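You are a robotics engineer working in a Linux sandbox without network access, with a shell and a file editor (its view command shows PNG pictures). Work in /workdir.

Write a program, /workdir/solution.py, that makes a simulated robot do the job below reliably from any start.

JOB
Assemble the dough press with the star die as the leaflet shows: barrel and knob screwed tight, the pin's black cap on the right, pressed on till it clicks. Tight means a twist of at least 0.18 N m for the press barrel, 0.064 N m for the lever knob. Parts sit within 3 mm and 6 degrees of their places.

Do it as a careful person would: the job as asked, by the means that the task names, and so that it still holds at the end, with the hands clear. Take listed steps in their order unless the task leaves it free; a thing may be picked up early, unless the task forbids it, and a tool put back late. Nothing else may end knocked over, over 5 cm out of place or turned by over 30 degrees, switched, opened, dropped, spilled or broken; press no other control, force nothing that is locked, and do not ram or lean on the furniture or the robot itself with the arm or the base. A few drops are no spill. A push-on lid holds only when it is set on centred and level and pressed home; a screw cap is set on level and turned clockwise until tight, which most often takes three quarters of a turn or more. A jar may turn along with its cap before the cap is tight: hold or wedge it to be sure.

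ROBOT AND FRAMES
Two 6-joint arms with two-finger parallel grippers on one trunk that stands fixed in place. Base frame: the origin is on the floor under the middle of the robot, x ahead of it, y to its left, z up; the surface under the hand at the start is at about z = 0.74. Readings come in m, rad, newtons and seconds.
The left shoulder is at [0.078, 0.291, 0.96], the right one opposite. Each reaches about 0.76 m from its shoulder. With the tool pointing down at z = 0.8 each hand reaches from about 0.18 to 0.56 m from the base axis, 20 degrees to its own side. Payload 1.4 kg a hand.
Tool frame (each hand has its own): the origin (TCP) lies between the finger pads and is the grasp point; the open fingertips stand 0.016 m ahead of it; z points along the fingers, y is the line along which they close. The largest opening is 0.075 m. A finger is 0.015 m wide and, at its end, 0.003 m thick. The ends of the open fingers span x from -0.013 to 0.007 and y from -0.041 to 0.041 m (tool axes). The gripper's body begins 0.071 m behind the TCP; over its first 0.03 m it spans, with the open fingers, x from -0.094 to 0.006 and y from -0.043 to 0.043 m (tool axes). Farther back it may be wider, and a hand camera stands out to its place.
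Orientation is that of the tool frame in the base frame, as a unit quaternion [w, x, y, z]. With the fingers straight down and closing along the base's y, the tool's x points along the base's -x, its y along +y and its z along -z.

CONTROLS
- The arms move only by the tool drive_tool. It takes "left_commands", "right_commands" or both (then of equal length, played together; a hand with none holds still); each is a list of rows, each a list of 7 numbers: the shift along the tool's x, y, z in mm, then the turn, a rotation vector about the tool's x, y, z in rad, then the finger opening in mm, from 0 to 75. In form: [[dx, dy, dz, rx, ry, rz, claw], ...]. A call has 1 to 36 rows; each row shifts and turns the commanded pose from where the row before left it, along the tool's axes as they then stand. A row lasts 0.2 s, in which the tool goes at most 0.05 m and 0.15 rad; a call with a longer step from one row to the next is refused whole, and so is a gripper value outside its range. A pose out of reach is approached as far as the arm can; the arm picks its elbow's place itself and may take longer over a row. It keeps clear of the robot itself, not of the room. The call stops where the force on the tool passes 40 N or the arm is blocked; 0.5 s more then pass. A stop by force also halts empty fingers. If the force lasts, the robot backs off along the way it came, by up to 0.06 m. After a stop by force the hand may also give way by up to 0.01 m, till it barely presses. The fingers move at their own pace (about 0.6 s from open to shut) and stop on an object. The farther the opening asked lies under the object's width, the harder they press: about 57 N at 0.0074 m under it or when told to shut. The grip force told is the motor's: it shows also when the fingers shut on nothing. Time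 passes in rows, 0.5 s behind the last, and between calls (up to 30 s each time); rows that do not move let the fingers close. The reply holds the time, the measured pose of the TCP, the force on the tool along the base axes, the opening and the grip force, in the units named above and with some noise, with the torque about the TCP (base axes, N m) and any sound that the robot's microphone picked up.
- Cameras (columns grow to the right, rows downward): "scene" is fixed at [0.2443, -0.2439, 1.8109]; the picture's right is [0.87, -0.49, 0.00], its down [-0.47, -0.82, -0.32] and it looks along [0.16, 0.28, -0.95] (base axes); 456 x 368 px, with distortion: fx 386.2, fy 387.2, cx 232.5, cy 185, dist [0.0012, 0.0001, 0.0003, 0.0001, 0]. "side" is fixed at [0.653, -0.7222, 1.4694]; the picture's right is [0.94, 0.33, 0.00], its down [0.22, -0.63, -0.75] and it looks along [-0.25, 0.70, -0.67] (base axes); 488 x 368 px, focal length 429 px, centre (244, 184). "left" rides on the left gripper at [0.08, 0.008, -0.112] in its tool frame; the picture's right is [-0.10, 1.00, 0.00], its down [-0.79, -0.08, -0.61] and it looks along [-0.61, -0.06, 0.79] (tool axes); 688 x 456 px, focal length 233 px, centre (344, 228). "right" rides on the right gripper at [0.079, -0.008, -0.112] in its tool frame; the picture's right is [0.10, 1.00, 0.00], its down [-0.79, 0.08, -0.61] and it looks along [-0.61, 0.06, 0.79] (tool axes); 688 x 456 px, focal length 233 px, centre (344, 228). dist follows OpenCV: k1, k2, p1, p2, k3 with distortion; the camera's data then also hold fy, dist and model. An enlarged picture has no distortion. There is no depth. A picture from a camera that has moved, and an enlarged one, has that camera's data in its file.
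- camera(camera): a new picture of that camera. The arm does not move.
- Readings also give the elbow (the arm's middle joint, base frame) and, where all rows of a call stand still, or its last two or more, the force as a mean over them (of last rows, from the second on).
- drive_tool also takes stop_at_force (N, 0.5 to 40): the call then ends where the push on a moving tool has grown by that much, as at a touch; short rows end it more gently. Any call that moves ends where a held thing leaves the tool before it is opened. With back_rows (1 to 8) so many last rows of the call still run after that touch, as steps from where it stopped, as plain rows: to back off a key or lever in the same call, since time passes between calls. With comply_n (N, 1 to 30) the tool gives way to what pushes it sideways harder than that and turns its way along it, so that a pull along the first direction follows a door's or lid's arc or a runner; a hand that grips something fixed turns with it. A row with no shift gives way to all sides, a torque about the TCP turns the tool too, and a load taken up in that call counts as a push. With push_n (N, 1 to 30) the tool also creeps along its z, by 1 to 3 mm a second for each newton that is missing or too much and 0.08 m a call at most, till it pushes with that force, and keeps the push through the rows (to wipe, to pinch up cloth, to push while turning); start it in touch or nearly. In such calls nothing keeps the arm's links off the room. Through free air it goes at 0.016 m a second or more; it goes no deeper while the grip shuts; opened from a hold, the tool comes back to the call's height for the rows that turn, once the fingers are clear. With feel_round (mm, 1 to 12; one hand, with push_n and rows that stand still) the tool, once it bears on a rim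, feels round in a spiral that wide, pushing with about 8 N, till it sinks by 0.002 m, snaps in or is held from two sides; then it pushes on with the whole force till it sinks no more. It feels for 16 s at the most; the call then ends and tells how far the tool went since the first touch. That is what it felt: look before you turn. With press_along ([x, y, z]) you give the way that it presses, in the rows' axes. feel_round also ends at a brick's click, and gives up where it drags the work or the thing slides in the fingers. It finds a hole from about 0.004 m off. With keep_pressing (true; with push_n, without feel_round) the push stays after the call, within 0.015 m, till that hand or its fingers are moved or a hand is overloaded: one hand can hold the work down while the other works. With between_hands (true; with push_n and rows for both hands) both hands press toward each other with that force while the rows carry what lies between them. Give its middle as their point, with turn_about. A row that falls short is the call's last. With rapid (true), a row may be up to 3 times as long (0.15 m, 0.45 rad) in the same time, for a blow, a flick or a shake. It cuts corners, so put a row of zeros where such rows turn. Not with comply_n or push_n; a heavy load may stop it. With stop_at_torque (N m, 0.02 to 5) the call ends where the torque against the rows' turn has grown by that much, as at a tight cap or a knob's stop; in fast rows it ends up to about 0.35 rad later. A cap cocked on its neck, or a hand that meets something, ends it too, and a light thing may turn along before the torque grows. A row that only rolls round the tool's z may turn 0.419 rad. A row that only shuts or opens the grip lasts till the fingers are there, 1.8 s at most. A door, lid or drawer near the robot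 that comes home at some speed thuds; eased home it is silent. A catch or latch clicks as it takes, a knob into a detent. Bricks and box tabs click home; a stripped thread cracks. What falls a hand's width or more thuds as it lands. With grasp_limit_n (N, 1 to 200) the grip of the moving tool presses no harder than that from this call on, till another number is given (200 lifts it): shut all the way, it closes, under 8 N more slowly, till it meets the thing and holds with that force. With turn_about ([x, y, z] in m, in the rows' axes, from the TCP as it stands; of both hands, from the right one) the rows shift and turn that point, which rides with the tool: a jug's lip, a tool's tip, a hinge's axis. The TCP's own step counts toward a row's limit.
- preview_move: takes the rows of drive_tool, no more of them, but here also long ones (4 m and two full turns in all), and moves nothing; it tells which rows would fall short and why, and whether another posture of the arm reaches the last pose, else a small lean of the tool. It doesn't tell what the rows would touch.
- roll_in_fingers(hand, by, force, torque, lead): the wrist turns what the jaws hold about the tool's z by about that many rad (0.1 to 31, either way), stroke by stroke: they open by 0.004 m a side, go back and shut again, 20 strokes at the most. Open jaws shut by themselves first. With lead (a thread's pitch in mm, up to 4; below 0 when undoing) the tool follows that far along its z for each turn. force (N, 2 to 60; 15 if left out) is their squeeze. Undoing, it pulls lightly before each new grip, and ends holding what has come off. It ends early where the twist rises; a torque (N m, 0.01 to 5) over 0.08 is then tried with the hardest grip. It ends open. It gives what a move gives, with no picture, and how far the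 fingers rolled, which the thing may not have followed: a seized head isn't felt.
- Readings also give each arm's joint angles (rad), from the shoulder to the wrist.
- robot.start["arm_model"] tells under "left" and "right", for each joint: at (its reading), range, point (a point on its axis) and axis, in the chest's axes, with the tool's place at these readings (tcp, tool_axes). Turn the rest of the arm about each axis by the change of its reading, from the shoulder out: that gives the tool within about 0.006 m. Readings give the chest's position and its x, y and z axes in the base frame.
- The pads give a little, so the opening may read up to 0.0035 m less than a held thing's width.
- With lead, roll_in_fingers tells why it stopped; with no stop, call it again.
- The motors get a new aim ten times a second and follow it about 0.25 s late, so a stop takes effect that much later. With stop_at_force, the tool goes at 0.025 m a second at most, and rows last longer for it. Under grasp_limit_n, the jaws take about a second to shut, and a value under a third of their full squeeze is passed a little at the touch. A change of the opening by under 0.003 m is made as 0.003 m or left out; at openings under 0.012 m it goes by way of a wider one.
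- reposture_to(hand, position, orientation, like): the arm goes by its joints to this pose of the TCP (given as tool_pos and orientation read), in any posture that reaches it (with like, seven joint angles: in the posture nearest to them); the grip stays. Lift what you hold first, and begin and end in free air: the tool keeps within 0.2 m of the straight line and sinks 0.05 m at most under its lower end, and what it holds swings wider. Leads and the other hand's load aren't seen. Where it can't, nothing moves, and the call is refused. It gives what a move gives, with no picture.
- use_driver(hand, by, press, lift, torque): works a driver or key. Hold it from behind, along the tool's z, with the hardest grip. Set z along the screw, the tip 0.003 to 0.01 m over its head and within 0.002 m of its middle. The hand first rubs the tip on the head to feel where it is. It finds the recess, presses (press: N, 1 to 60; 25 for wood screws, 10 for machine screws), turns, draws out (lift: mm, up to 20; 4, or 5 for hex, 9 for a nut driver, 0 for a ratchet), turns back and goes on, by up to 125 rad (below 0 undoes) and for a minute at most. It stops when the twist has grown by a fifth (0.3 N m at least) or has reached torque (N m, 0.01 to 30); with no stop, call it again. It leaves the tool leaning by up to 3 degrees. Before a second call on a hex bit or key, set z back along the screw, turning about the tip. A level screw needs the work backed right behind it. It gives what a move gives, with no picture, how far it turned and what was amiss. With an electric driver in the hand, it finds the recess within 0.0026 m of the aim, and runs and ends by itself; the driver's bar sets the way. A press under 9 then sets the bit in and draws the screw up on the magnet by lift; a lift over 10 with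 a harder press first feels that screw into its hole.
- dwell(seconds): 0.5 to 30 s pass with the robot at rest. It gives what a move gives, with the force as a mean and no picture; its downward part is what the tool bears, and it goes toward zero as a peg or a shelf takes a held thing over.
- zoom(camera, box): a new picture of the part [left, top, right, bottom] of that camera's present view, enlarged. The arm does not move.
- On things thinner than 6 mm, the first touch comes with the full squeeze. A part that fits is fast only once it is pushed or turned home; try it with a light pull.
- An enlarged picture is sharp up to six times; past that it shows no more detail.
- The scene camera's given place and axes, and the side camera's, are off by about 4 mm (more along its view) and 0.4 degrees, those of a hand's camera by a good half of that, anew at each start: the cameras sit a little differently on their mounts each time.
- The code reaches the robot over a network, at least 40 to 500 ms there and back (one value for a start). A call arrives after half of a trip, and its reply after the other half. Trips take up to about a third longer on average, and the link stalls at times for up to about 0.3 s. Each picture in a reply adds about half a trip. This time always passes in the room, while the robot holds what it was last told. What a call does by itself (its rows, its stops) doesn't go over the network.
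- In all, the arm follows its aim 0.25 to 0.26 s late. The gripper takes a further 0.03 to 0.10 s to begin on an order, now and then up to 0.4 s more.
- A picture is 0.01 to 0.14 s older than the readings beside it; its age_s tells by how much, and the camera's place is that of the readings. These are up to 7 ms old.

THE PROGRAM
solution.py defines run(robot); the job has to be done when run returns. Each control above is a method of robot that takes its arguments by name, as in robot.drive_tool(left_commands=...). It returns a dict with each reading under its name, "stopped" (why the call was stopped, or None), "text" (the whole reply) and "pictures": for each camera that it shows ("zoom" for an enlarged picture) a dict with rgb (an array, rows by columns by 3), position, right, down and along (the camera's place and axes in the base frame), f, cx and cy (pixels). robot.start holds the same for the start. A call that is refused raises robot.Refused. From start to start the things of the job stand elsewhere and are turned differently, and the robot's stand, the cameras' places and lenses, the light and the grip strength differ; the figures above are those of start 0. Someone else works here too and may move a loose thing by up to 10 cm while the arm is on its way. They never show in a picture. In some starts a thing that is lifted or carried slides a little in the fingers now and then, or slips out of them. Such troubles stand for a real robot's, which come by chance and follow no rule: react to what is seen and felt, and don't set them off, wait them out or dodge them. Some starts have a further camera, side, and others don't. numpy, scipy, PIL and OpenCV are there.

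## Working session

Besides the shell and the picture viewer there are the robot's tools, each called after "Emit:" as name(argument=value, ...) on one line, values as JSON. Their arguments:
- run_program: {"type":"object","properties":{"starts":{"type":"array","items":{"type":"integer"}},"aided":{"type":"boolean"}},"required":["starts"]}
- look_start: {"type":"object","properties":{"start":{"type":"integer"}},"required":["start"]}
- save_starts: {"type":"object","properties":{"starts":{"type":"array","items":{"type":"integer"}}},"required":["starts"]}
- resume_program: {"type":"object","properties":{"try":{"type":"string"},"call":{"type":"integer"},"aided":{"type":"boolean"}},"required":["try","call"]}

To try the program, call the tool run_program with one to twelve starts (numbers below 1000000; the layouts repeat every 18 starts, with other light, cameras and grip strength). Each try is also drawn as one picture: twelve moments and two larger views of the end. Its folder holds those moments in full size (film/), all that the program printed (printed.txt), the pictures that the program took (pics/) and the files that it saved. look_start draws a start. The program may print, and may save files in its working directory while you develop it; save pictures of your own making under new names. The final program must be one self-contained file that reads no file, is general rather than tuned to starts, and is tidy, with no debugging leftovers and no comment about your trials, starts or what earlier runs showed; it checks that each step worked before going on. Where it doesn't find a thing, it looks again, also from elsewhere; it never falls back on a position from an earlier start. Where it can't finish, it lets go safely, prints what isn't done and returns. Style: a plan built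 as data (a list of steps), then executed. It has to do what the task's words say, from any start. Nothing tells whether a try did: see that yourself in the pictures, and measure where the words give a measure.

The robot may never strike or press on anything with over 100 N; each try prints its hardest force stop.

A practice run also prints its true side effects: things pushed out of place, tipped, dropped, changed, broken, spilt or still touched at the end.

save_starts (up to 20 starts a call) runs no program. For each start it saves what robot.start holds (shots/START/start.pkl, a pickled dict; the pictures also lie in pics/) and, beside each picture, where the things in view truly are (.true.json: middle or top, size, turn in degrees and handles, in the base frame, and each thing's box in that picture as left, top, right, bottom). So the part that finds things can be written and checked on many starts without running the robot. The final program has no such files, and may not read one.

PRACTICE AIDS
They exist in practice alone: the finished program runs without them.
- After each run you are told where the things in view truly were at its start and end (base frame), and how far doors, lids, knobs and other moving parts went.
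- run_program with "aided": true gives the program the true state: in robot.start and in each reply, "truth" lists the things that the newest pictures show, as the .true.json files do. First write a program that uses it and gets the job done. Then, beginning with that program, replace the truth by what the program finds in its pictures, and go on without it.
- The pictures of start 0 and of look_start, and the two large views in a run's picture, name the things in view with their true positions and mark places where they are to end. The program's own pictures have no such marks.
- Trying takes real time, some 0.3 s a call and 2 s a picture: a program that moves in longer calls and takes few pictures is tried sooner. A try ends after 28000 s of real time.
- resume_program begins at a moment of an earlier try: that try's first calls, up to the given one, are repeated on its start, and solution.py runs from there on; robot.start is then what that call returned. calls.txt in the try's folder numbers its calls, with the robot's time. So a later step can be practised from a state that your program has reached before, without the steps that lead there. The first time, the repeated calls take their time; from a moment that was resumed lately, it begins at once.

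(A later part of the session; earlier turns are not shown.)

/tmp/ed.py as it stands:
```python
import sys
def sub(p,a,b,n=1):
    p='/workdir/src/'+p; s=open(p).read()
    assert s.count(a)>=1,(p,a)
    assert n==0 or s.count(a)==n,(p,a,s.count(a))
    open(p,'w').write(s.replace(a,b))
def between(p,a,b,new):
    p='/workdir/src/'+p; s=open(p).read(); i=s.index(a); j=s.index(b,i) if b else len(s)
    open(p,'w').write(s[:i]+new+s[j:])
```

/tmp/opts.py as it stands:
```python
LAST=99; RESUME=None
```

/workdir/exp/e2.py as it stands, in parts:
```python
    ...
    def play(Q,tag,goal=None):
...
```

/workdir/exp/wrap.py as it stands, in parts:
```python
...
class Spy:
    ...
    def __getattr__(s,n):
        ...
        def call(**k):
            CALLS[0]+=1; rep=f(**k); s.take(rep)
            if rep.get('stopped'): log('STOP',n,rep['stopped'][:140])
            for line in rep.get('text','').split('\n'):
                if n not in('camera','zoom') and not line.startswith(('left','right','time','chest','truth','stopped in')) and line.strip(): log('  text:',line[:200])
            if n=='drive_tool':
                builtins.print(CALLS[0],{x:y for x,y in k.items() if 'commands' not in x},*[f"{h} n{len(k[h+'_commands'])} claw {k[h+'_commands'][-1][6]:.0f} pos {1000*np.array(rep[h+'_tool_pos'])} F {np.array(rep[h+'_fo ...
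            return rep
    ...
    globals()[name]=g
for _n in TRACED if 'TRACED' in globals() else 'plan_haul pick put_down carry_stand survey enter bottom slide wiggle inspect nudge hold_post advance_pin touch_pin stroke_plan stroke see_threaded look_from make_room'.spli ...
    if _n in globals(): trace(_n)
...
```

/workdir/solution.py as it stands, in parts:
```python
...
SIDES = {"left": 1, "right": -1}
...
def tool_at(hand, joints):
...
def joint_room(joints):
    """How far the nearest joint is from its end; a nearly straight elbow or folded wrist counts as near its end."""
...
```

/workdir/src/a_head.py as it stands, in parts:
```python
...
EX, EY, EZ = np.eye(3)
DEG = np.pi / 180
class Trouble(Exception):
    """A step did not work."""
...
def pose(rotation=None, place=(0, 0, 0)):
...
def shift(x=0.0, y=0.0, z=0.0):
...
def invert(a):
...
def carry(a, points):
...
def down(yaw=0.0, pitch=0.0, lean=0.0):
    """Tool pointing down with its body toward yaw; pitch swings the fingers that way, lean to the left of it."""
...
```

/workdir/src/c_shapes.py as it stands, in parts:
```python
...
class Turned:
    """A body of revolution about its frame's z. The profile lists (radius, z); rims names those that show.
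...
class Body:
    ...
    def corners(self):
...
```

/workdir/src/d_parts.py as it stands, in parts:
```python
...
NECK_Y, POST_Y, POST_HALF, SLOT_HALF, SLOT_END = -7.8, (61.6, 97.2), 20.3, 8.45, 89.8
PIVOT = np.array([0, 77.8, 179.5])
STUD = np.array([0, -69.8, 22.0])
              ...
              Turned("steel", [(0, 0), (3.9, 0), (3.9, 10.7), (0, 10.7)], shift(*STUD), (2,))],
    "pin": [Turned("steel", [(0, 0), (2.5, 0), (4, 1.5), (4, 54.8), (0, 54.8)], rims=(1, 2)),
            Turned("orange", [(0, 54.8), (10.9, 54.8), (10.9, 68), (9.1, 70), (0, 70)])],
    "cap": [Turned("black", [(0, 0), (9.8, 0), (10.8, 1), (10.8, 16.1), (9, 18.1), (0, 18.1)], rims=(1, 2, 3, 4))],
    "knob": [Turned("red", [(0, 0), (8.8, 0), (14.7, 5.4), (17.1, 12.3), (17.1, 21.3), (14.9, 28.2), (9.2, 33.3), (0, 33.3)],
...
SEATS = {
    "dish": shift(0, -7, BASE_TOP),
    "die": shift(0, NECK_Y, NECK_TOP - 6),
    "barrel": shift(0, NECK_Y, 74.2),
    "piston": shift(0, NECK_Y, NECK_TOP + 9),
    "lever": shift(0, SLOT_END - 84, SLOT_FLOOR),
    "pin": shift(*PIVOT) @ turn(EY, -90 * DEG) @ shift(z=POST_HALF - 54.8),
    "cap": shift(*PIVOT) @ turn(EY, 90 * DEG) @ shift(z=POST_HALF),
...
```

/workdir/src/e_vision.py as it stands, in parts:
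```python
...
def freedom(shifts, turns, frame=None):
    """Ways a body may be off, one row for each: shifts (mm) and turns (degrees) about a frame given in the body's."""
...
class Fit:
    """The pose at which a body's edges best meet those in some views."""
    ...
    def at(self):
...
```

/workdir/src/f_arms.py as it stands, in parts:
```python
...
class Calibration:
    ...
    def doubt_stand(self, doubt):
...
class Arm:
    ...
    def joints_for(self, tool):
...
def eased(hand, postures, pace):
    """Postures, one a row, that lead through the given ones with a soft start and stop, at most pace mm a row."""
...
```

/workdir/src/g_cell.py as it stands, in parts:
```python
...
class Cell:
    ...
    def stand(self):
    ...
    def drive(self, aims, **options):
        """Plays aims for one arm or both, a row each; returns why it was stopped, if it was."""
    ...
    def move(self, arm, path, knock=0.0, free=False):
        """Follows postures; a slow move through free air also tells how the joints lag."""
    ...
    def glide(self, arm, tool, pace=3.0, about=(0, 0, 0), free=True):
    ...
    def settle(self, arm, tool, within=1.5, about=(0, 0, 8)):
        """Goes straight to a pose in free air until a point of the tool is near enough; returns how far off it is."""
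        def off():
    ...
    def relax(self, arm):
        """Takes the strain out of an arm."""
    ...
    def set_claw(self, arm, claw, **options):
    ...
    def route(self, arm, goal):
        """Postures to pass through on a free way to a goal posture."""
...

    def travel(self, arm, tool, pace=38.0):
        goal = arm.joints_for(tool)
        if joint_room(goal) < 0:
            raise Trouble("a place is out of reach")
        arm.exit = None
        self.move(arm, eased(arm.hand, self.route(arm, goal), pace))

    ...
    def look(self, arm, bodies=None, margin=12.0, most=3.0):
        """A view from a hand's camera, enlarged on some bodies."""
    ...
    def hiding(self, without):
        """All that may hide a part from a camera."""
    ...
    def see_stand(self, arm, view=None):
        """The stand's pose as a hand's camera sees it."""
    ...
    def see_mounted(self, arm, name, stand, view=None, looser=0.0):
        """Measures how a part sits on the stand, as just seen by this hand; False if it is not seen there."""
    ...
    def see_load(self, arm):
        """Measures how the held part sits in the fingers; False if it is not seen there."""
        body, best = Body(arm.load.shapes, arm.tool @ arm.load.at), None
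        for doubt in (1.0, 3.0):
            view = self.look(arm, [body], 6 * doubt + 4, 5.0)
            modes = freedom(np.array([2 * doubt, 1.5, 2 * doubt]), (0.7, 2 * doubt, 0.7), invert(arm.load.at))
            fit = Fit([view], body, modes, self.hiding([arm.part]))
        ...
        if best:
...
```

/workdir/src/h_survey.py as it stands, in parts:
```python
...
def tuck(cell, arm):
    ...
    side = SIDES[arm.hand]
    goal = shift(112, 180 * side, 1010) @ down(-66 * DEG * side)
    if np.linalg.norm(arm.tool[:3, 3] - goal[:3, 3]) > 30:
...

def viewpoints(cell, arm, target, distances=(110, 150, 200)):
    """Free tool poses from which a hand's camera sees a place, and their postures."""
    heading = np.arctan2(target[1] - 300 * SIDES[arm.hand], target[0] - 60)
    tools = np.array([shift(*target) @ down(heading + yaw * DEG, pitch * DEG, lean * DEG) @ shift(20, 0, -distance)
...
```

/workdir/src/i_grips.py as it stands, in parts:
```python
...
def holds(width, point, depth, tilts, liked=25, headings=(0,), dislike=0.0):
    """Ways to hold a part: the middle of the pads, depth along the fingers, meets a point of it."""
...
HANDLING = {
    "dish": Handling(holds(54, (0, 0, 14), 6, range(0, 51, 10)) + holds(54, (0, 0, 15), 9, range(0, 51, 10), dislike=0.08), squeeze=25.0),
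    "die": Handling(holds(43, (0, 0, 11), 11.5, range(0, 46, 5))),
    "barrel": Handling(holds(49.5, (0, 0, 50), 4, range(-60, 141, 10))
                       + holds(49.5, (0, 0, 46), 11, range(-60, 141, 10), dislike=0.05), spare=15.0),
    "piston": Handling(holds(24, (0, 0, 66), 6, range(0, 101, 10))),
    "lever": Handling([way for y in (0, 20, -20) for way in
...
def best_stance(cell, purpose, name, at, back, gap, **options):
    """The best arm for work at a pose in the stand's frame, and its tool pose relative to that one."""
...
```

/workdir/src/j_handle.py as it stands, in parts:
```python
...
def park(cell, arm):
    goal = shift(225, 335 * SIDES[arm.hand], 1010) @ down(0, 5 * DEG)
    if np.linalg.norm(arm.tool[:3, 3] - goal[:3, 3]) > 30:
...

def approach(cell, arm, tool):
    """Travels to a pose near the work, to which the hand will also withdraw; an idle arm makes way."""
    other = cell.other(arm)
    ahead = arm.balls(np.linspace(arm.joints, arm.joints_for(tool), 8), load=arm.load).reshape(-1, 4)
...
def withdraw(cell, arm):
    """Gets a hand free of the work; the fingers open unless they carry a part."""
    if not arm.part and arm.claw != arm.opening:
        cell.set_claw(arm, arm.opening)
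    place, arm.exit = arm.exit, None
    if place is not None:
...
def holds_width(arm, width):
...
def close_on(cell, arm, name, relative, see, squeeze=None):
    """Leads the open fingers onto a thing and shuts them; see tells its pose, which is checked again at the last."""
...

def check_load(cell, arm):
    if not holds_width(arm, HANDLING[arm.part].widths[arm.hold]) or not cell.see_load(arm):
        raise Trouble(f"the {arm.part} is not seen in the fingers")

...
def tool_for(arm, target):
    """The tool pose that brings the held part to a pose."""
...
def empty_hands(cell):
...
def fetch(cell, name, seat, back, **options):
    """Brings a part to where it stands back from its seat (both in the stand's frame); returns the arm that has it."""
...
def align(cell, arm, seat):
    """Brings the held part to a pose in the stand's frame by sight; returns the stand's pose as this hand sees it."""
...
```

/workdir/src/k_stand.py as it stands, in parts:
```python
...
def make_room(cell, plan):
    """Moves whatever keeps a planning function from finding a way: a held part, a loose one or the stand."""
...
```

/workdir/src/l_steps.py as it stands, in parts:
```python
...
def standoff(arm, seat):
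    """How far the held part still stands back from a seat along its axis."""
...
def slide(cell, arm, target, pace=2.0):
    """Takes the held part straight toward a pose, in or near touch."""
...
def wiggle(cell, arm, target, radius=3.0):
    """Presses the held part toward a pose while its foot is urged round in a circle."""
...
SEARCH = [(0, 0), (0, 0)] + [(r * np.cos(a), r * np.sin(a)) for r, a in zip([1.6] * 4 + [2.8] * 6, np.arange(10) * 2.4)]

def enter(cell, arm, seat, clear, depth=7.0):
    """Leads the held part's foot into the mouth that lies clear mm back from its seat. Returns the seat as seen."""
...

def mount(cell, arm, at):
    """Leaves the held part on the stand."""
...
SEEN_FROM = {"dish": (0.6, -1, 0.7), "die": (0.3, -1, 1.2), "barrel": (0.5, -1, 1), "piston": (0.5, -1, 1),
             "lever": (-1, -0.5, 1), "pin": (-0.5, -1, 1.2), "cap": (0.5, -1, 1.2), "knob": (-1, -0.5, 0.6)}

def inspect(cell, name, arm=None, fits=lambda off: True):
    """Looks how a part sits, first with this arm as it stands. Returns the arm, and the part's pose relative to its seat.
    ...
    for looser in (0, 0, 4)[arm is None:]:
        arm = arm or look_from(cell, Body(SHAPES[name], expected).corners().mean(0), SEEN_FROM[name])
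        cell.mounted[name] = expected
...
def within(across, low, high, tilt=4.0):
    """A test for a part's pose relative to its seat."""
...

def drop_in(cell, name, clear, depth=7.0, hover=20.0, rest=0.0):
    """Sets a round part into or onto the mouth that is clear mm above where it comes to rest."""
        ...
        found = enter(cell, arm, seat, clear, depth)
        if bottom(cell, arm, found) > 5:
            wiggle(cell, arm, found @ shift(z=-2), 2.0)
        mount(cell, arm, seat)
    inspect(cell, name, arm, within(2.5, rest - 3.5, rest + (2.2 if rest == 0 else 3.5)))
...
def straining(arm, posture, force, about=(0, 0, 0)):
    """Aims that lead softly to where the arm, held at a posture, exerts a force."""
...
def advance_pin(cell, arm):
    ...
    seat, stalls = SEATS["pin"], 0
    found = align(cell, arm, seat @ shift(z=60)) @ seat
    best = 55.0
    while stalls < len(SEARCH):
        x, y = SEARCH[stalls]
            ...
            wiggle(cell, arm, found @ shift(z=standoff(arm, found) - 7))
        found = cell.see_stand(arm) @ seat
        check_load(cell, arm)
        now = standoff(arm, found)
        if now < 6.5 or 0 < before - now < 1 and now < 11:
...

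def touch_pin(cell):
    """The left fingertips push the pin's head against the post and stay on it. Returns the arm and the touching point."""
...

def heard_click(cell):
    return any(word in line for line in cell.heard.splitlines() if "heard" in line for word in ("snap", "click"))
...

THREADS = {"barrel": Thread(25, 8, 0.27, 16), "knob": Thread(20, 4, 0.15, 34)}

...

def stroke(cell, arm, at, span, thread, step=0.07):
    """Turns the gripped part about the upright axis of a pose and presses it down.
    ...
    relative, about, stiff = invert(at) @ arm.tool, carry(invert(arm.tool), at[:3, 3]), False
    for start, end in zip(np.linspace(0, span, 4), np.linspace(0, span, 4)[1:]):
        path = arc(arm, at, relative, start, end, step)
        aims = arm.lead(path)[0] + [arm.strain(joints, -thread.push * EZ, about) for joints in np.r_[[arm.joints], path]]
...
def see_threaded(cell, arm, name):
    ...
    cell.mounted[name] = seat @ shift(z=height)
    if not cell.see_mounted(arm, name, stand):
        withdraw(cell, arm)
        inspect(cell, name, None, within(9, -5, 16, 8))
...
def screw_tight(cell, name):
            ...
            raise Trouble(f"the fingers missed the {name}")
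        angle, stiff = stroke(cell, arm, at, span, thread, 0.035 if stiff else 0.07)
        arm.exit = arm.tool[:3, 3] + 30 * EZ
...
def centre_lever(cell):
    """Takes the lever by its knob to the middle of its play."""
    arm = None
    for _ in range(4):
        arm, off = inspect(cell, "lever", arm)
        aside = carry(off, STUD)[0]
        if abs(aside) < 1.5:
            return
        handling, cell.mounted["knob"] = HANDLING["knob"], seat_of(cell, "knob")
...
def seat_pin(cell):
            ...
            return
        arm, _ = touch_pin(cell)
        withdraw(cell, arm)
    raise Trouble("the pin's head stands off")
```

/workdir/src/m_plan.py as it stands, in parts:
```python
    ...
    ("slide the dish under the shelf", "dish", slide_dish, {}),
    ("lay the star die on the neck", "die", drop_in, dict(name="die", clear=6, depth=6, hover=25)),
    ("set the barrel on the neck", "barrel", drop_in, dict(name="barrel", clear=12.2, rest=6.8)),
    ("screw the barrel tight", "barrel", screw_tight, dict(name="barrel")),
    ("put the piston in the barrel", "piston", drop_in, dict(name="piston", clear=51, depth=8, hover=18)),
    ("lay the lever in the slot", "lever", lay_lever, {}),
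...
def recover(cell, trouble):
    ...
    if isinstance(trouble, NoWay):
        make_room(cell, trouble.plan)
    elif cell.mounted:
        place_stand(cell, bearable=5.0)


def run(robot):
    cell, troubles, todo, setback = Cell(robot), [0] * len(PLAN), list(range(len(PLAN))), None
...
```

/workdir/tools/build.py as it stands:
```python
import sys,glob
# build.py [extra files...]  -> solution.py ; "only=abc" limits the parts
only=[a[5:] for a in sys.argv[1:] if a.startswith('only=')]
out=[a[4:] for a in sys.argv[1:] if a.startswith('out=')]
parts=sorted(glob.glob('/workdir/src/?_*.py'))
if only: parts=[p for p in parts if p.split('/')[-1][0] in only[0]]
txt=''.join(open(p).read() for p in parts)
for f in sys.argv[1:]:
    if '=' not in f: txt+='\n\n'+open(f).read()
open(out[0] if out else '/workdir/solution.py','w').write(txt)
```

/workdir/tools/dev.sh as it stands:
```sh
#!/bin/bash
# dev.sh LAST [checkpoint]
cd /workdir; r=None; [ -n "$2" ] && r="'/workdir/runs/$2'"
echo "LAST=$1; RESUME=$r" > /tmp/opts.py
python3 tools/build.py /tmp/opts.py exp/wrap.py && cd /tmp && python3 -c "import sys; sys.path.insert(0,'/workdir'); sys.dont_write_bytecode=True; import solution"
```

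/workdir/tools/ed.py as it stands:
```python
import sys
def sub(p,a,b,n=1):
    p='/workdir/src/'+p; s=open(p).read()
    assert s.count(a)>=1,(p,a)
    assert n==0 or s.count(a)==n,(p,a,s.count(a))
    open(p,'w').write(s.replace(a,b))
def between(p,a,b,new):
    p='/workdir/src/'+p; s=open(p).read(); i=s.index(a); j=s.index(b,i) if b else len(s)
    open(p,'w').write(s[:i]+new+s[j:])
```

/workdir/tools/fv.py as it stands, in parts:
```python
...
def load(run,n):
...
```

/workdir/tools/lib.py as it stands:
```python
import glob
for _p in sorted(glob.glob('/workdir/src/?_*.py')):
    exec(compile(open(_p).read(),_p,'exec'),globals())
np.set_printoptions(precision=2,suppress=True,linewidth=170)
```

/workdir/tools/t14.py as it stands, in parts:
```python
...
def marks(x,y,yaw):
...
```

View /workdir/view/a.png

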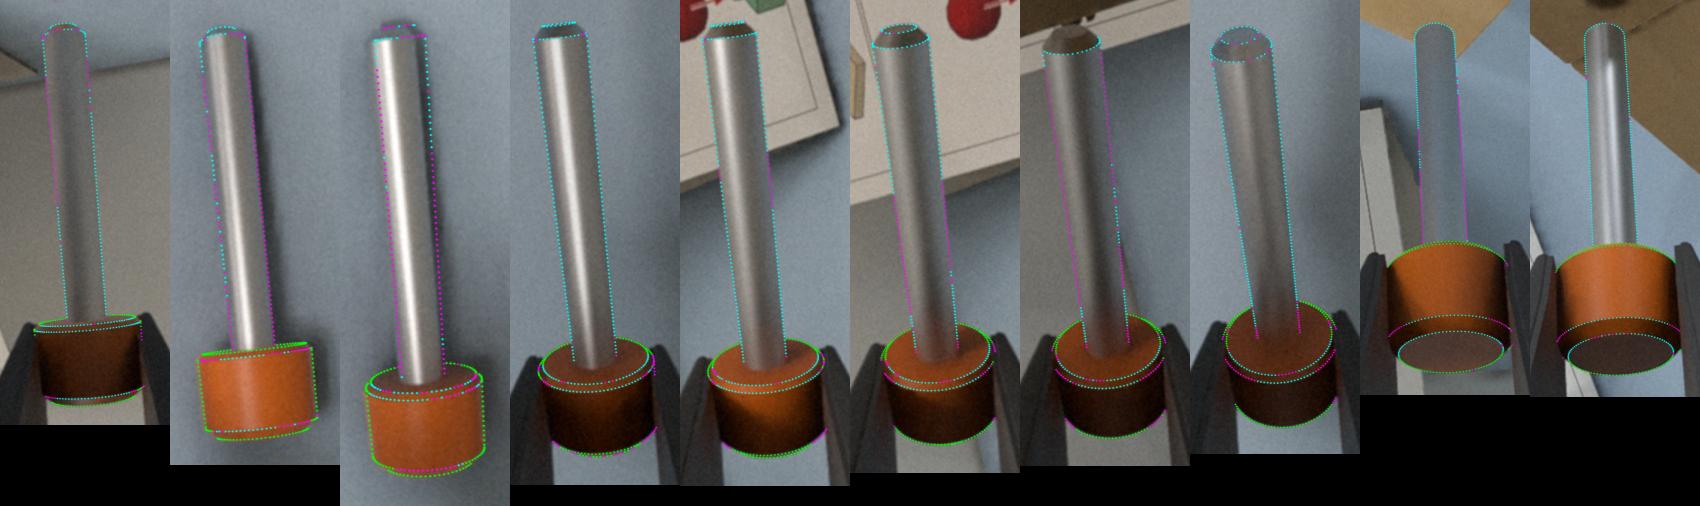

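```bash
cd /workdir/tools; cat > /tmp/e1.py <<'EOF'
from ed import *
between('d_parts.py','    "pin": [Turned("steel"','    "cap": [','''    "pin": [Turned("steel", [(0, -0.3), (2.45, -0.3), (4, 1.2), (4, PIN_SHAFT), (0, PIN_SHAFT)], rims=(1, 2)),
            Turned("orange", [(0, PIN_SHAFT), (9.85, PIN_SHAFT), (10.85, PIN_SHAFT + 1), (10.85, 68.1), (8.9, 70), (0, 70)],
                   rims=(1, 2, 3, 4))],
''')
sub('d_parts.py','POST_HALF - 54.8','POST_HALF - PIN_SHAFT')
sub('d_parts.py','PIVOT = np.array([0, 77.8, 179.5])','PIVOT, PIN_SHAFT = np.array([0, 77.8, 179.5]), 54.2')
# holds
sub('i_grips.py','holds(43, (0, 0, 11), 11.5, range(0, 46, 5))','holds(43, (0, 0, 11.5), 12, range(0, 46, 5), liked=15)')
sub('i_grips.py','holds(24, (0, 0, 66), 6, range(0, 101, 10))','holds(24, (0, 0, 67.5), 8, range(0, 101, 10))')
# postures
between('g_cell.py','    def travel(self','    # ----','''    def go(self, arm, posture):
        arm.exit = None
        self.move(arm, eased(arm.hand, self.route(arm, posture), 38.0))

    def travel(self, arm, tool):
        if joint_room(arm.joints_for(tool)) < 0:
            raise Trouble("a place is out of reach")
        self.go(arm, arm.joints_for(tool))

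    def rest(self, arm, reading):
        """Takes an arm out of the way, to where its tool reads about this pose."""
        if np.linalg.norm((tool_at(arm.hand, arm.joints) - reading)[:3, 3]) > 30:
            self.go(arm, joints_for(arm.hand, reading))

''')
between('h_survey.py','    goal = shift(112','\n\ndef viewpoints','''    cell.rest(arm, shift(112, 180 * side, 1010) @ down(-66 * DEG * side))
''')
between('j_handle.py','    goal = shift(225','\n\ndef approach','''    cell.rest(arm, shift(225, 335 * SIDES[arm.hand], 1010) @ down(0, 5 * DEG))
''')
sub('j_handle.py','''        cell.set_claw(arm, arm.opening)
    place''','''        before = arm.gap
        cell.set_claw(arm, arm.opening)
        if before < arm.gap < arm.opening - 3:  # They are wedged in something, which they would take along.
            arm.opening = (before + arm.gap) / 2 + 1
            cell.set_claw(arm, arm.opening)
    place''')
between('g_cell.py','        for doubt in (1.0, 3.0):',None,'''        for doubt in (1.0, 3.0, 7.0):
            view = self.look(arm, [body], 6 * doubt + 4, 5.0)
            modes = freedom((min(2 * doubt, 8), 1.5, min(2 * doubt, 8)), (0.7, 2 * doubt, 0.7), invert(arm.load.at))
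            fit = Fit([view], body, modes, self.hiding([arm.part]))
            best = fit if fit.likely and (best is None or fit.support > best.support + 0.05) else best
            if best and best.support > 0.6 and (doubt > 1 or np.abs(best.amounts).max() < 2):
                break
        if best:
            arm.load.at = invert(arm.tool) @ best.at
        return best is not None
''')
sub('j_handle.py','''def check_load(cell, arm):
    if not holds_width(arm, HANDLING[arm.part].widths[arm.hold]) or not cell.see_load(arm):
''','''def check_load(cell, arm, may_be_hidden=False):
    if not holds_width(arm, HANDLING[arm.part].widths[arm.hold]) or not (cell.see_load(arm) or may_be_hidden):
''')
# entering
between('l_steps.py','def enter(','def mount(','''def line_up(cell, arm, seat, x, y, clear):
    """Brings the held part's foot just before a mouth that lies clear mm back from its seat. Returns the seat as seen."""
    found = align(cell, arm, seat @ shift(x, y, clear + 6)) @ seat
    cell.settle(arm, tool_for(arm, found @ shift(x, y, clear + 3)), 1.3, arm.tip)
    return found


def enter(cell, arm, seat, clear, depth=7.0):
    """Leads the held part's foot into a mouth, seeking it if need be. Returns the seat as seen."""
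    for x, y in SEARCH:
        found = line_up(cell, arm, seat, x, y, clear)
        for _ in range(2):
            slide(cell, arm, found @ shift(x, y, clear - depth))
            if standoff(arm, found) < clear - depth / 2:
                return found @ shift(x / 2, y / 2)
        cell.glide(arm, tool_for(arm, found @ shift(z=clear + 6)), about=arm.tip)
    raise Trouble(f"the {arm.part} does not go in")


def bottom(cell, arm, seat, beyond=3.0):
    """Slides the held part on toward a place beyond its seat; False if it sticks well before."""
    for _ in range(4):
        before = standoff(arm, seat)
        slide(cell, arm, seat @ shift(z=-beyond), 3.0 if before > 15 else 2.0)
        if standoff(arm, seat) + beyond < 4 or before - standoff(arm, seat) < 0.7:
            break
    return standoff(arm, seat) + beyond < 8


''')
sub('l_steps.py','def inspect(cell, name, arm=None, fits=lambda off: True):','def inspect(cell, name, arm=None, fits=lambda off: True, way=None):')
sub('l_steps.py','corners().mean(0), SEEN_FROM[name])','corners().mean(0), way or SEEN_FROM[name])')
sub('l_steps.py','hover=20.0, rest=0.0):','hover=20.0, rest=0.0, beyond=3.0):')
sub('l_steps.py','''        if bottom(cell, arm, found) > 5:
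            wiggle(cell, arm, found @ shift(z=-2), 2.0)
''','''        if not bottom(cell, arm, found, beyond):
            wiggle(cell, arm, found @ shift(z=max(standoff(arm, found) - 8, -beyond)), 2.0)
            if not bottom(cell, arm, found, beyond):
                raise Trouble(f"the {name} sticks on its way in")
''')
sub('l_steps.py','''    found = align(cell, arm, seat @ shift(z=60)) @ seat
    best = 55.0
''','''    found, best = line_up(cell, arm, seat, 0, 0, PIN_SHAFT), PIN_SHAFT
''')
sub('l_steps.py','''        found = cell.see_stand(arm) @ seat
        check_load(cell, arm)
        now =''','''        found = cell.see_stand(arm) @ seat
        check_load(cell, arm, may_be_hidden=standoff(arm, found) < 30)
        now =''')
between('l_steps.py','def touch_pin(','def heard_click(','''FINGER_EDGE = np.array([5.5, 0, 16])


def lean_on_pin(cell, arm, tool):
    for _ in range(2):
        cell.glide(arm, tool, 2, FINGER_EDGE, free=False)
    cell.relax(arm)
    cell.calibration.doubt_stand(1.5)


def touch_pin(cell):
    """The left fingertips push the pin's head against the post and stay on it. Returns the arm."""
    seat = SEATS["pin"]
    out = max((invert(seat) @ cell.mounted["pin"])[2, 3], 0)
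    arm, relative = best_stance(cell, "press on the pin", "press", seat, -(22 + out) * EX, 0, without=["pin"], hand="left")
    arm.claw = arm.opening = 0.0
    approach(cell, arm, cell.stand @ shift(-22 - out) @ seat @ relative)
    found = cell.see_stand(arm) @ seat
    cell.settle(arm, found @ shift(z=out + 6) @ relative, about=FINGER_EDGE)
    lean_on_pin(cell, arm, found @ shift(z=-2.5) @ relative)
    cell.mounted["pin"] = seat
    return arm


def start_cap(cell, right, left):
    """Slides the cap over the pin's tip. Where it misses, the pin and the left fingertips give way before it."""
    clear, touching = PIN_SHAFT - 2 * POST_HALF, left.tool
    for x, y in SEARCH:
        found = line_up(cell, right, SEATS["cap"], x, y, clear)
        slide(cell, right, found @ shift(x, y, 2))
        if standoff(right, found) + carry(touching - left.tool, FINGER_EDGE) @ found[:3, 2] < 7:
            slide(cell, right, found @ shift(z=-1))
            cell.relax(right)
            return
        cell.glide(right, tool_for(right, found @ shift(z=clear + 6)), about=right.tip, free=False)
        lean_on_pin(cell, left, shift(*found[:3, 2]) @ touching)
    raise Trouble("the cap does not go onto the pin")


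def squeeze(cell, left, right, tip):
    """Both hands press toward each other along the pin, harder and harder, till it clicks or one of them slides off."""
    axis, presses = cell.stand[:3, 0], [(left, left.joints, FINGER_EDGE, 1), (right, right.joints, tip, -1)]
    for force in (3, 6, 9, 12, 15, 18, 21, 23):
        stopped = cell.drive({arm: straining(arm, posture, sign * force * axis, about) for arm, posture, about, sign in presses})
        drifts = [carry(tool_at(arm.hand, arm.joints) - tool_at(arm.hand, posture), about) for arm, posture, about, _ in presses]
        if heard_click(cell) or stopped or np.linalg.norm(np.cross(drifts, axis), axis=1).max() > 7:
            break
    cell.drive({arm: np.linspace(arm.aim, posture + arm.lag.at(0), 7)[1:] for arm, posture, _, _ in presses})
    cell.calibration.doubt_stand(2)


def press_cap(cell):
    """The right hand presses the cap onto the pin, against the left one on its head."""
    seat, slack, cell.heard = SEATS["cap"], HANDLING["cap"].slack, ""
    if "cap" in cell.mounted:
        right, relative = best_stance(cell, "take the cap", "cap", shift(3) @ seat, 28 * EX, slack, without=["cap"], hand="right")
        right.claw = right.opening = slack
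        approach(cell, right, cell.stand @ shift(31) @ seat @ relative)
        left = touch_pin(cell)
        found = cell.see_stand(right) @ shift(3) @ seat
        close_on(cell, right, "cap", relative, lambda: found)
        tip = invert(relative)[:3, 3]
    else:
        right = fetch(cell, "cap", shift(3) @ seat, 28 * EX, hand="right")
        left = touch_pin(cell)
        start_cap(cell, right, left)
        tip, cell.mounted["cap"], right.opening = right.tip, seat, slack
        right.part, right.load = None, None
    squeeze(cell, left, right, tip)
    for arm in (right, left):
        withdraw(cell, arm)
    if not heard_click(cell):
        inspect(cell, "cap", right, within(3, -3, 12, 10))
        raise Trouble("the cap did not click")


''')
sub('l_steps.py','        arm, _ = touch_pin(cell)\n','        arm = touch_pin(cell)\n')
sub('l_steps.py','''        arm, off = inspect(cell, "lever", arm)
        aside = carry(off, STUD)[0]
        if abs(aside) < 1.5:
''','''        if abs(carry(inspect(cell, "lever", way=(0, -0.6, 1))[1], STUD)[0]) < 1.5:
''')
sub('l_steps.py','''its play."""
    arm = None
    for _ in range(4):
        if abs''','''its play."""
    for _ in range(4):
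        if abs''')
# strokes
sub('l_steps.py','def stroke(cell, arm, at, span, thread, step=0.07):','def stroke(cell, arm, at, span, thread, step=STEADY):')
sub('l_steps.py','''THREADS = {''','''# The turn in one row: while a part is still high on its thread, when it is nearly down, and once it has become stiff.
BRISK, STEADY, SLOW = 0.11, 0.07, 0.035
THREADS = {''')
sub('l_steps.py','''    for start, end in zip(np.linspace(0, span, 4), np.linspace(0, span, 4)[1:]):
''','''    marks = np.linspace(0, span, 2 if step == BRISK else 4)
    for start, end in zip(marks, marks[1:]):
''')
sub('l_steps.py','0.035 if stiff else 0.07','SLOW if stiff else STEADY if height < 2 else BRISK')
sub('l_steps.py','    if not cell.see_mounted(arm, name, stand):\n        withdraw','    if not (height > 2 and cell.see_mounted(arm, name, stand, view) or cell.see_mounted(arm, name, stand)):\n        withdraw')
sub('m_plan.py','name="die", clear=6, depth=6, hover=25','name="die", clear=7, depth=6.5, hover=24')
sub('m_plan.py','clear=51, depth=8, hover=18','clear=51, depth=8, hover=18, beyond=-2')
sub('m_plan.py','''        make_room(cell, trouble.plan)
    elif cell.mounted:
''','''        make_room(cell, trouble.plan)
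        return
    if cell.troubles in (2, 4):
        empty_hands(cell)
    if cell.mounted:
''')
EOF
./py /tmp/e1.py; cd /workdir; sed -i "s/'truth','stopped in'))/'truth','stopped in','stops so far'))/; s/put_down carry_stand survey enter/put_down carry_stand start_cap squeeze survey enter/" exp/wrap.py; grep -E "see_threaded|stroke " runs/030_start7/log.txt | sed -E 's/ +/ /g; s/\(\[[^]]*\], /(/' | cut -c1-110 | awk 'NR<=22 || NR>50'
```

```text
[158 191s] see_threaded left barrel -> (5.68) 
[165 208s] stroke left 2.36 .. 0.07 -> (2.35, ..) T [ 0.06 -0.02 -0.02] angle 135
[169 213s] see_threaded left barrel -> (4.92) 
[175 227s] stroke left 2.36 .. 0.07 -> (2.36, ..) T [ 0. -0.23 0. ] angle 135
[179 232s] see_threaded left barrel -> (3.79) 
[188 250s] stroke left 2.36 .. 0.07 -> (2.36, ..) T [ 0.02 -0.15 0.02] angle 135
[192 256s] see_threaded left barrel -> (2.61) 
[200 272s] stroke left 2.36 .. 0.07 -> (2.36, ..) T [ 0.07 -0.28 -0.01] angle 135
[204 278s] see_threaded left barrel -> (1.54) 
[210 292s] stroke left 2.36 .. 0.07 -> (2.35, ..) T [ 0.04 -0.12 0.01] angle 135
[214 297s] see_threaded left barrel -> (0.41) 
[218 305s] stroke left 2.36 .. 0.07 -> (0.69, True) T [ 0.02 0.06 -0.18] angle 39
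[222 308s] see_threaded left barrel -> (0.08) 
[227 315s] stroke left 2.36 .. 0.04 -> (0.02, True) T [0.05 0.32 0.01] angle 1
[457 632s] stroke left 2.09 .. -> (2.09, ..) T [-0.02 -0.02 0.04] angle 120
[465 641s] see_threaded left knob -> (5.84) 
[473 656s] stroke left 1.83 .. 0.07 -> (1.83, ..) T [ 0. -0.03 0.02] angle 105
[477 661s] see_threaded left knob -> (5.47) 
[486 678s] stroke left 1.83 .. 0.07 -> (1.83, ..) T [ 0.04 -0.06 0.02] angle 105
[490 683s] see_threaded left knob -> (5.29) 
[500 701s] stroke left 1.83 .. 0.07 -> (1.84, ..) T [ 0. -0.02 0. ] angle 105
[504 706s] see_threaded left knob -> (4.45) 
[664 984s] stroke left 1.83 .. 0.07 -> (1.83, ..) T [ 0. 0.04 -0.02] angle 105
[668 990s] see_threaded left knob -> (-0.80) 
[677 1007s] stroke left 1.83 .. 0.07 -> (1.84, ..) T [-0.01 -0.07 -0.07] angle 105
[681 1012s] see_threaded left knob -> (-1.25) 
[687 1022s] stroke left 1.83 .. 0.07 -> (0.74, True) T [-0.01 0.08 0.04] angle 42
[691 1026s] see_threaded left knob -> (-1.43) 
[695 1032s] stroke left 1.83 .. 0.04 -> (0.04, True) T [0.01 0.01 0.03] angle 2
[703 1042s] see_threaded left knob -> (-0.16) 
[708 1047s] see_threaded left knob -> (-1.02) 
```

```bash
cd /workdir/tools; cat > /tmp/e1.py <<'EOF'
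from ed import *
sub('l_steps.py','STEADY if height < 2 else','STEADY if height < 2.3 else')
sub('l_steps.py','(height > 2 and cell','(height > 3 and cell')
EOF
./py /tmp/e1.py; cat fake.py | head -70; (./py fake.py -q 1 6 2>&1 | tail -12)
```

```text
# offline dry run of the plan with a perfect robot
from bp import *
import sys,time,traceback
import lib
G=vars(lib)
START=pickle.load(open('/workdir/shots/0/start.pkl','rb'))
class Robot:
    start=START
    class Refused(Exception): pass
ROWS=[0]; LOG=[]
def note(*a): LOG.append(' '.join(map(str,a)))
def drive(self,aims,**o):
    if not all(np.isfinite(p).all() and joint_room(p).min()>-0.15 for p in aims.values()): raise Trouble("a move leads out of reach")
    n=0
    for arm,p in aims.items():
        p=arm.paced(p); n=max(n,len(p)); arm.aim=p[-1]
        if 'stop_at_torque' in o:
            self.strokes+=1
            if self.strokes>9: arm.aim=arm.joints; return 'torque'
        arm.joints=p[-1]; arm.gap=arm.claw if arm.claw>0 else (self.width if self.width else 0)
    ROWS[0]+=n+3
    if len(aims)==2: self.heard+='heard: snap'
def set_claw(self,arm,claw,**o):
    arm.claw=claw; arm.gap=claw if claw>0 else self.width; ROWS[0]+=6
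Cell.drive=drive; Cell.set_claw=set_claw; Cell.width=0; Cell.strokes=0
Lag.at=lambda s,signs: np.zeros(6)*signs
Arm.strain=lambda s,*a,**k: np.zeros(6)
Cell.look=lambda s,*a,**k: None
Cell.see_stand=lambda s,arm,view=None: s.stand
Cell.see_loose=lambda s,arm,name,doubt=5: s.loose[name]
def see_mounted(s,arm,name,stand,view=None,looser=0):
    if name in('barrel','knob') and s.strokes>6: s.mounted[name]=seat_of(s,name)
    return True
Cell.see_mounted=see_mounted
Cell.see_load=lambda s,arm: True
G['holds_width']=lambda arm,w: np.array([True])
class FScan:
    def __init__(s,cell,arm=None): pass
    def update(s): pass
    def map_backdrop(s): pass
    def map_clutter(s): pass
G['Scan']=FScan
def wrap_fn(name,fmt):
    f=G[name]
    def g(*a,**k):
        t=time.time(); r=f(*a,**k); note('  ',name,fmt(r,*a,**k),f'{time.time()-t:.1f}s'); return r
    G[name]=g
wrap_fn('plan_haul',lambda r,cell,name,seat=None: r and f'{name} {r.arm.hand} hold {r.hold} mark {r.mark:.2f} rest {None if r.rest is None else r.rest[:3,3].round()}')
wrap_fn('carry_stand',lambda r,cell,arm,hold,path: f'{arm.hand} hold {hold} {path[0]*[1,1,1/DEG]} -> {path[-1]*[1,1,1/DEG]}')
wrap_fn('stand_routes',lambda r,cell,plan: r and f'{r[0][0]:.1f} {r[0][2]}')
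wrap_fn('stroke_plan',lambda r,cell,name: r and f'{name} {r[0].hand} {r[2]/DEG:.0f}')
_st=G['screw_tight']
_route=Cell.route
def route(s,arm,goal):
    t=time.time(); r=_route(s,arm,goal)
    if time.time()-t>1.5: note('   route',arm.hand,len(r),f'{time.time()-t:.1f}s')
    return r
Cell.route=route
def make(n):
    d=pickle.load(open(f'/workdir/view/lay{n}.pkl','rb')); cell=Cell(Robot())
    cell.calibration.set_stand(d['stand'],1); cell.lost_stand=False; cell.loose=dict(d['loose']); cell.backdrop.foot=d['foot']; cell.inland=d['inland']
    cell.clutter=[Body([Convex('white',c)],np.eye(4)) for c in d['clutter']]
    return cell
def dry(n,verbose=True):
    cell=make(n); LOG.clear(); ROWS[0]=0; t0=time.time(); bad=[]
    for words,part,action,options in PLAN:
        for tr in range(4):
            cell.troubles=tr; t=time.time(); r0=ROWS[0]
            if action is _st: cell.strokes=0
            try:
LAYOUT 1 cpu 19s move 595s stand [ 460.   40. -105.] carries 2 rests 1

LAYOUT 6 cpu 15s move 578s stand [ 480.   30. -101.] carries 2 rests 1
```

```bash
cd /workdir; tools/dev.sh 99
```

```text
(no output)
```

Emit:
run_program(starts=[1,3,6,8], aided=true)

```text
start 1: the program ran to its end; ended at 1139 s after 690 calls; force stops 0; side effects: none; picture: runs/031_start1/film.png
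truly, at the start (base frame, m): press stand middle [0.475, 0.033, 0.837], turned 99.0 degrees; catch dish middle [0.369, 0.203, 0.751], turned -66.0 degrees; star die middle [0.374, -0.11, 0.747], turned -88.0 degrees; press piston middle [0.279, -0.129, 0.777], turned -38.0 degrees; press lever middle [0.538, 0.266, 0.756], turned 66.0 degrees; pivot pin middle [0.526, 0.178, 0.78], turned 108.0 degrees; press barrel middle [0.596, -0.103, 0.766], turned -134.0 degrees; pin cap middle [0.547, -0.211, 0.749], turned 101.0 degrees; lever knob middle [0.437, -0.109, 0.757], turned -138.0 degrees; salt dough tub middle [0.358, -0.43, 0.771], turned -78.0 degrees; brown carton left bottom flap middle [0.323, -0.615, 0.748], turned to 0.0 degrees (shut 90.0, open 0.0); brown carton front bottom flap middle [0.319, -0.645, 0.742], turned to 0.0 degrees (shut 90.0, open 0.0); play colour box middle [0.483, -0.425, 0.765], turned -97.0 degrees; brown carton left wall middle [0.403, -0.615, 0.748], turned to 2.0 degrees (shut 90.0, open 0.0); pin block middle [0.526, 0.178, 0.762], turned -72.0 degrees; noodle die middle [0.328, -0.2, 0.747], turned 90.0 degrees
truly, at the end (base frame, m): press stand middle [0.461, 0.034, 0.837], turned -105.0 degrees; catch dish middle [0.452, 0.036, 0.771], turned -69.0 degrees; star die middle [0.454, 0.037, 0.825], turned -73.0 degrees; press piston middle [0.454, 0.037, 0.87], turned -15.0 degrees; press lever middle [0.467, 0.034, 0.924], turned -106.0 degrees; pivot pin middle [0.536, 0.015, 0.919], turned 165.0 degrees; press barrel middle [0.454, 0.036, 0.85], turned 142.0 degrees; pin cap middle [0.528, -0.016, 0.919], turned 165.0 degrees; lever knob middle [0.399, 0.053, 0.947], turned -162.0 degrees; door lever middle [0.089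, 0.472, 1.021], turned to -0.0 degrees (shut 0.0, open 40.0); salt dough tub middle [0.358, -0.43, 0.771], turned -78.0 degrees; noodle die middle [0.328, -0.2, 0.747], turned 90.0 degrees; play colour box middle [0.483, -0.425, 0.765], turned -97.0 degrees; brown carton left bottom flap middle [0.323, -0.615, 0.748], turned to 0.0 degrees (shut 90.0, open 0.0); brown carton front bottom flap middle [0.319, -0.645, 0.742], turned to 0.0 degrees (shut 90.0, open 0.0); brown carton left wall middle [0.403, -0.615, 0.748], turned to 2.0 degrees (shut 90.0, open 0.0)
truly, parts that move: brown carton left bottom flap turns from 90 (shut) to 0 (open) degrees: 0 at the start, 0 to 0 on the way, 0 at the end; brown carton front bottom flap turns from 90 (shut) to 0 (open) degrees: 0 at the start, 0 to 0 on the way, 0 at the end; brown carton left wall turns from 90 (shut) to 0 (open) degrees: 2 at the start, 2 to 2 on the way, 2 at the end; door lever turns from 0 (shut) to 40 (open) degrees: -0 at the start, -0 to -0 on the way, -0 at the end; door turns from 0 (shut) to 100 (open) degrees: 0 at the start, 0 to 0 on the way, 0 at the end; brown carton left top flap turns from 90 (shut) to 0 (open) degrees: 0 at the start, 0 to 0 on the way, 0 at the end
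end 690 1139s cpu 48

start 3: the program ran to its end; ended at 1101 s after 740 calls; force stops 0; side effects: none; picture: runs/031_start3/film.png
truly, at the start (base frame, m): press stand middle [0.518, 0.049, 0.837], turned 86.0 degrees; catch dish middle [0.299, 0.258, 0.751], turned -52.0 degrees; star die middle [0.318, 0.065, 0.747], turned 30.0 degrees; press piston middle [0.567, -0.22, 0.777], turned -67.0 degrees; press lever middle [0.495, 0.332, 0.756], turned 63.0 degrees; pivot pin middle [0.374, 0.16, 0.78], turned 116.0 degrees; press barrel middle [0.509, -0.117, 0.766], turned 118.0 degrees; pin cap middle [0.389, -0.137, 0.749], turned 30.0 degrees; lever knob middle [0.369, -0.064, 0.757], turned -17.0 degrees; salt dough tub middle [0.358, -0.38, 0.771], turned -78.0 degrees; pin block middle [0.374, 0.16, 0.762], turned -64.0 degrees; brown carton left bottom flap middle [0.323, -0.565, 0.748], turned to 0.0 degrees (shut 90.0, open 0.0); brown carton front bottom flap middle [0.319, -0.595, 0.742], turned to 0.0 degrees (shut 90.0, open 0.0); brown carton left wall middle [0.403, -0.565, 0.748], turned to 2.0 degrees (shut 90.0, open 0.0); play colour box middle [0.483, -0.375, 0.765], turned -97.0 degrees; brown carton middle [0.403, -0.595, 0.742], turned -90.0 degrees
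truly, at the end (base frame, m): press stand middle [0.481, 0.034, 0.837], turned -100.0 degrees; catch dish middle [0.472, 0.035, 0.771], turned 3.0 degrees; star die middle [0.473, 0.035, 0.825], turned 65.0 degrees; press piston middle [0.473, 0.036, 0.87], turned -49.0 degrees; press lever middle [0.485, 0.034, 0.924], turned -100.0 degrees; pivot pin middle [0.557, 0.023, 0.919], turned 170.0 degrees; press barrel middle [0.474, 0.036, 0.85], turned -143.0 degrees; pin cap middle [0.552, -0.009, 0.919], turned -10.0 degrees; lever knob middle [0.417, 0.046, 0.947], turned 46.0 degrees; door lever middle [0.089, 0.522, 1.021], turned to -0.0 degrees (shut 0.0, open 40.0); salt dough tub middle [0.358, -0.38, 0.771], turned -78.0 degrees; noodle die middle [0.328, -0.15, 0.747], turned 90.0 degrees; pin block middle [0.375, 0.16, 0.762], turned -64.0 degrees; play colour box middle [0.483, -0.375, 0.765], turned -97.0 degrees; brown carton left bottom flap middle [0.323, -0.565, 0.748], turned to 0.0 degrees (shut 90.0, open 0.0); brown carton front bottom flap middle [0.319, -0.595, 0.742], turned to 0.0 degrees (shut 90.0, open 0.0)
truly, parts that move: brown carton left bottom flap turns from 90 (shut) to 0 (open) degrees: 0 at the start, 0 to 0 on the way, 0 at the end; brown carton front bottom flap turns from 90 (shut) to 0 (open) degrees: 0 at the start, 0 to 0 on the way, 0 at the end; brown carton left wall turns from 90 (shut) to 0 (open) degrees: 2 at the start, 2 to 2 on the way, 2 at the end; door lever turns from 0 (shut) to 40 (open) degrees: -0 at the start, -0 to -0 on the way, -0 at the end; brown carton left top flap turns from 90 (shut) to 0 (open) degrees: 0 at the start, 0 to 0 on the way, 0 at the end
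[704 1051s] trouble with 'centre the lever': the lever does not stay in the middle
end 740 1100s cpu 47

start 6: the program ran to its end; ended at 1078 s after 728 calls; force stops 0; side effects: none; picture: runs/031_start6/film.png
truly, at the start (base frame, m): press stand middle [0.607, 0.071, 0.837], turned -8.0 degrees; catch dish middle [0.379, 0.309, 0.751], turned -139.0 degrees; star die middle [0.426, 0.034, 0.747], turned -83.0 degrees; press piston middle [0.455, -0.086, 0.777], turned -39.0 degrees; press lever middle [0.533, 0.272, 0.756], turned -60.0 degrees; pivot pin middle [0.443, 0.152, 0.78], turned 107.0 degrees; press barrel middle [0.587, -0.157, 0.766], turned -179.0 degrees; pin cap middle [0.444, -0.229, 0.749], turned 132.0 degrees; lever knob middle [0.454, -0.175, 0.757], turned 73.0 degrees; salt dough tub middle [0.408, -0.43, 0.771], turned -78.0 degrees; pin block middle [0.443, 0.152, 0.762], turned -73.0 degrees; brown carton left bottom flap middle [0.373, -0.615, 0.748], turned to 0.0 degrees (shut 90.0, open 0.0); door lever middle [0.138, 0.472, 1.021], turned to -0.0 degrees (shut 0.0, open 40.0); brown carton front bottom flap middle [0.369, -0.645, 0.742], turned to 0.0 degrees (shut 90.0, open 0.0); brown carton left wall middle [0.453, -0.615, 0.748], turned to 2.0 degrees (shut 90.0, open 0.0); play colour box middle [0.533, -0.425, 0.765], turned -97.0 degrees
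truly, at the end (base frame, m): press stand middle [0.483, 0.026, 0.837], turned -97.0 degrees; catch dish middle [0.475, 0.027, 0.771], turned -149.0 degrees; star die middle [0.475, 0.027, 0.825], turned -78.0 degrees; press piston middle [0.475, 0.027, 0.87], turned -35.0 degrees; press lever middle [0.489, 0.025, 0.924], turned -98.0 degrees; pivot pin middle [0.56, 0.017, 0.919], turned 173.0 degrees; press barrel middle [0.475, 0.027, 0.85], turned 112.0 degrees; pin cap middle [0.556, -0.015, 0.919], turned -5.0 degrees; lever knob middle [0.42, 0.035, 0.947], turned 140.0 degrees; door lever middle [0.138, 0.472, 1.021], turned to -0.0 degrees (shut 0.0, open 40.0); salt dough tub middle [0.408, -0.43, 0.771], turned -78.0 degrees; noodle die middle [0.378, -0.2, 0.747], turned 90.0 degrees; pin block middle [0.444, 0.151, 0.762], turned -73.0 degrees; door middle [-0.15, 0.472, 0.999], turned to 0.0 degrees (shut 0.0, open 100.0); play colour box middle [0.533, -0.425, 0.765], turned -97.0 degrees; brown carton left bottom flap middle [0.373, -0.615, 0.748], turned to 0.0 degrees (shut 90.0, open 0.0)
truly, parts that move: brown carton left bottom flap turns from 90 (shut) to 0 (open) degrees: 0 at the start, 0 to 0 on the way, 0 at the end; door lever turns from 0 (shut) to 40 (open) degrees: -0 at the start, -0 to -0 on the way, -0 at the end; brown carton front bottom flap turns from 90 (shut) to 0 (open) degrees: 0 at the start, 0 to 0 on the way, 0 at the end; brown carton left wall turns from 90 (shut) to 0 (open) degrees: 2 at the start, 2 to 2 on the way, 2 at the end; door turns from 0 (shut) to 100 (open) degrees: 0 at the start, 0 to 0 on the way, 0 at the end
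end 728 1078s cpu 46

start 8: the program ran to its end; ended at 598 s after 398 calls; force stops 0; side effects: press pin is still touched; picture: runs/031_start8/film.png
truly, at the start (base frame, m): press stand middle [0.415, 0.034, 0.837], turned -86.0 degrees; catch dish middle [0.565, 0.154, 0.751], turned -156.0 degrees; star die middle [0.231, -0.042, 0.747], turned -17.0 degrees; press piston middle [0.439, -0.247, 0.777], turned 77.0 degrees; press lever middle [0.329, 0.262, 0.756], turned 123.0 degrees; pivot pin middle [0.367, 0.137, 0.78], turned 86.0 degrees; press barrel middle [0.507, -0.102, 0.766], turned 127.0 degrees; pin cap middle [0.363, -0.151, 0.749], turned -131.0 degrees; lever knob middle [0.337, -0.084, 0.757], turned -167.0 degrees; pin block middle [0.367, 0.137, 0.762], turned -94.0 degrees; noodle die middle [0.278, -0.2, 0.747], turned 90.0 degrees; salt dough tub middle [0.308, -0.43, 0.771], turned -78.0 degrees; door lever middle [0.039, 0.472, 1.021], turned to -0.0 degrees (shut 0.0, open 40.0); play colour box middle [0.433, -0.425, 0.765], turned -97.0 degrees; dough press leaflet middle [0.716, -0.175, 0.873], turned -90.0 degrees
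truly, at the end (base frame, m): press stand middle [0.467, 0.033, 0.837], turned -93.0 degrees; catch dish middle [0.461, 0.034, 0.771], turned -145.0 degrees; star die middle [0.46, 0.033, 0.825], turned 54.0 degrees; press piston middle [0.459, 0.033, 0.87], turned 103.0 degrees; press lever middle [0.473, 0.032, 0.924], turned -93.0 degrees; pivot pin middle [0.543, 0.096, 0.92], turned 175.0 degrees; press barrel middle [0.46, 0.033, 0.85], turned -118.0 degrees; pin cap middle [0.363, -0.151, 0.749], turned -131.0 degrees; lever knob middle [0.337, -0.084, 0.757], turned -167.0 degrees; pin block middle [0.369, 0.137, 0.762], turned -92.0 degrees; salt dough tub middle [0.308, -0.43, 0.771], turned -78.0 degrees; noodle die middle [0.278, -0.2, 0.747], turned 90.0 degrees; play colour box middle [0.433, -0.425, 0.765], turned -97.0 degrees; dough press leaflet middle [0.716, -0.175, 0.873], turned -90.0 degrees; brown carton left bottom flap middle [0.273, -0.615, 0.748], turned to 0.0 degrees (shut 90.0, open 0.0); brown carton left wall middle [0.353, -0.615, 0.748], turned to 2.0 degrees (shut 90.0, open 0.0)
truly, parts that move: door lever turns from 0 (shut) to 40 (open) degrees: -0 at the start, -0 to -0 on the way, -0 at the end; brown carton left bottom flap turns from 90 (shut) to 0 (open) degrees: 0 at the start, 0 to 0 on the way, 0 at the end; brown carton left wall turns from 90 (shut) to 0 (open) degrees: 2 at the start, 2 to 2 on the way, 2 at the end; brown carton front bottom flap turns from 90 (shut) to 0 (open) degrees: 0 at the start, 0 to 0 on the way, 0 at the end; brown carton left top flap turns from 90 (shut) to 0 (open) degrees: 0 at the start, 0 to 0 on the way, 0 at the end
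[75 90s] trouble with 'slide the dish under the shelf': the dish is not where it was
[122 166s] trouble with 'lay the star die on the neck': the die is not where it was
[351 529s] trouble with 'push the pin in from the left': the pin is not where it was
[379 570s] trouble with 'push the pin in from the left': no free way for the right arm
[383 576s] trouble with 'push the pin in from the left': no way to put the pin aside
[386 580s] trouble with 'push the pin in from the left': no way to put the pin aside
[389 583s] trouble with 'push the pin in from the left': no way to put the pin aside
[392 587s] trouble with 'push the pin in from the left': no way to put the pin aside
[395 590s] trouble with 'push the pin in from the left': no way to put the pin aside
[397 594s] while letting go: no way to put the pin aside
[398 598s] not done: push the pin in from the left; press the cap on from the right till it clicks; set the knob on the stud; screw the knob tight; centre the lever; push the pin's head home; see that the dish is still at its stop; take the hands clear
end 398 598s cpu 34
```

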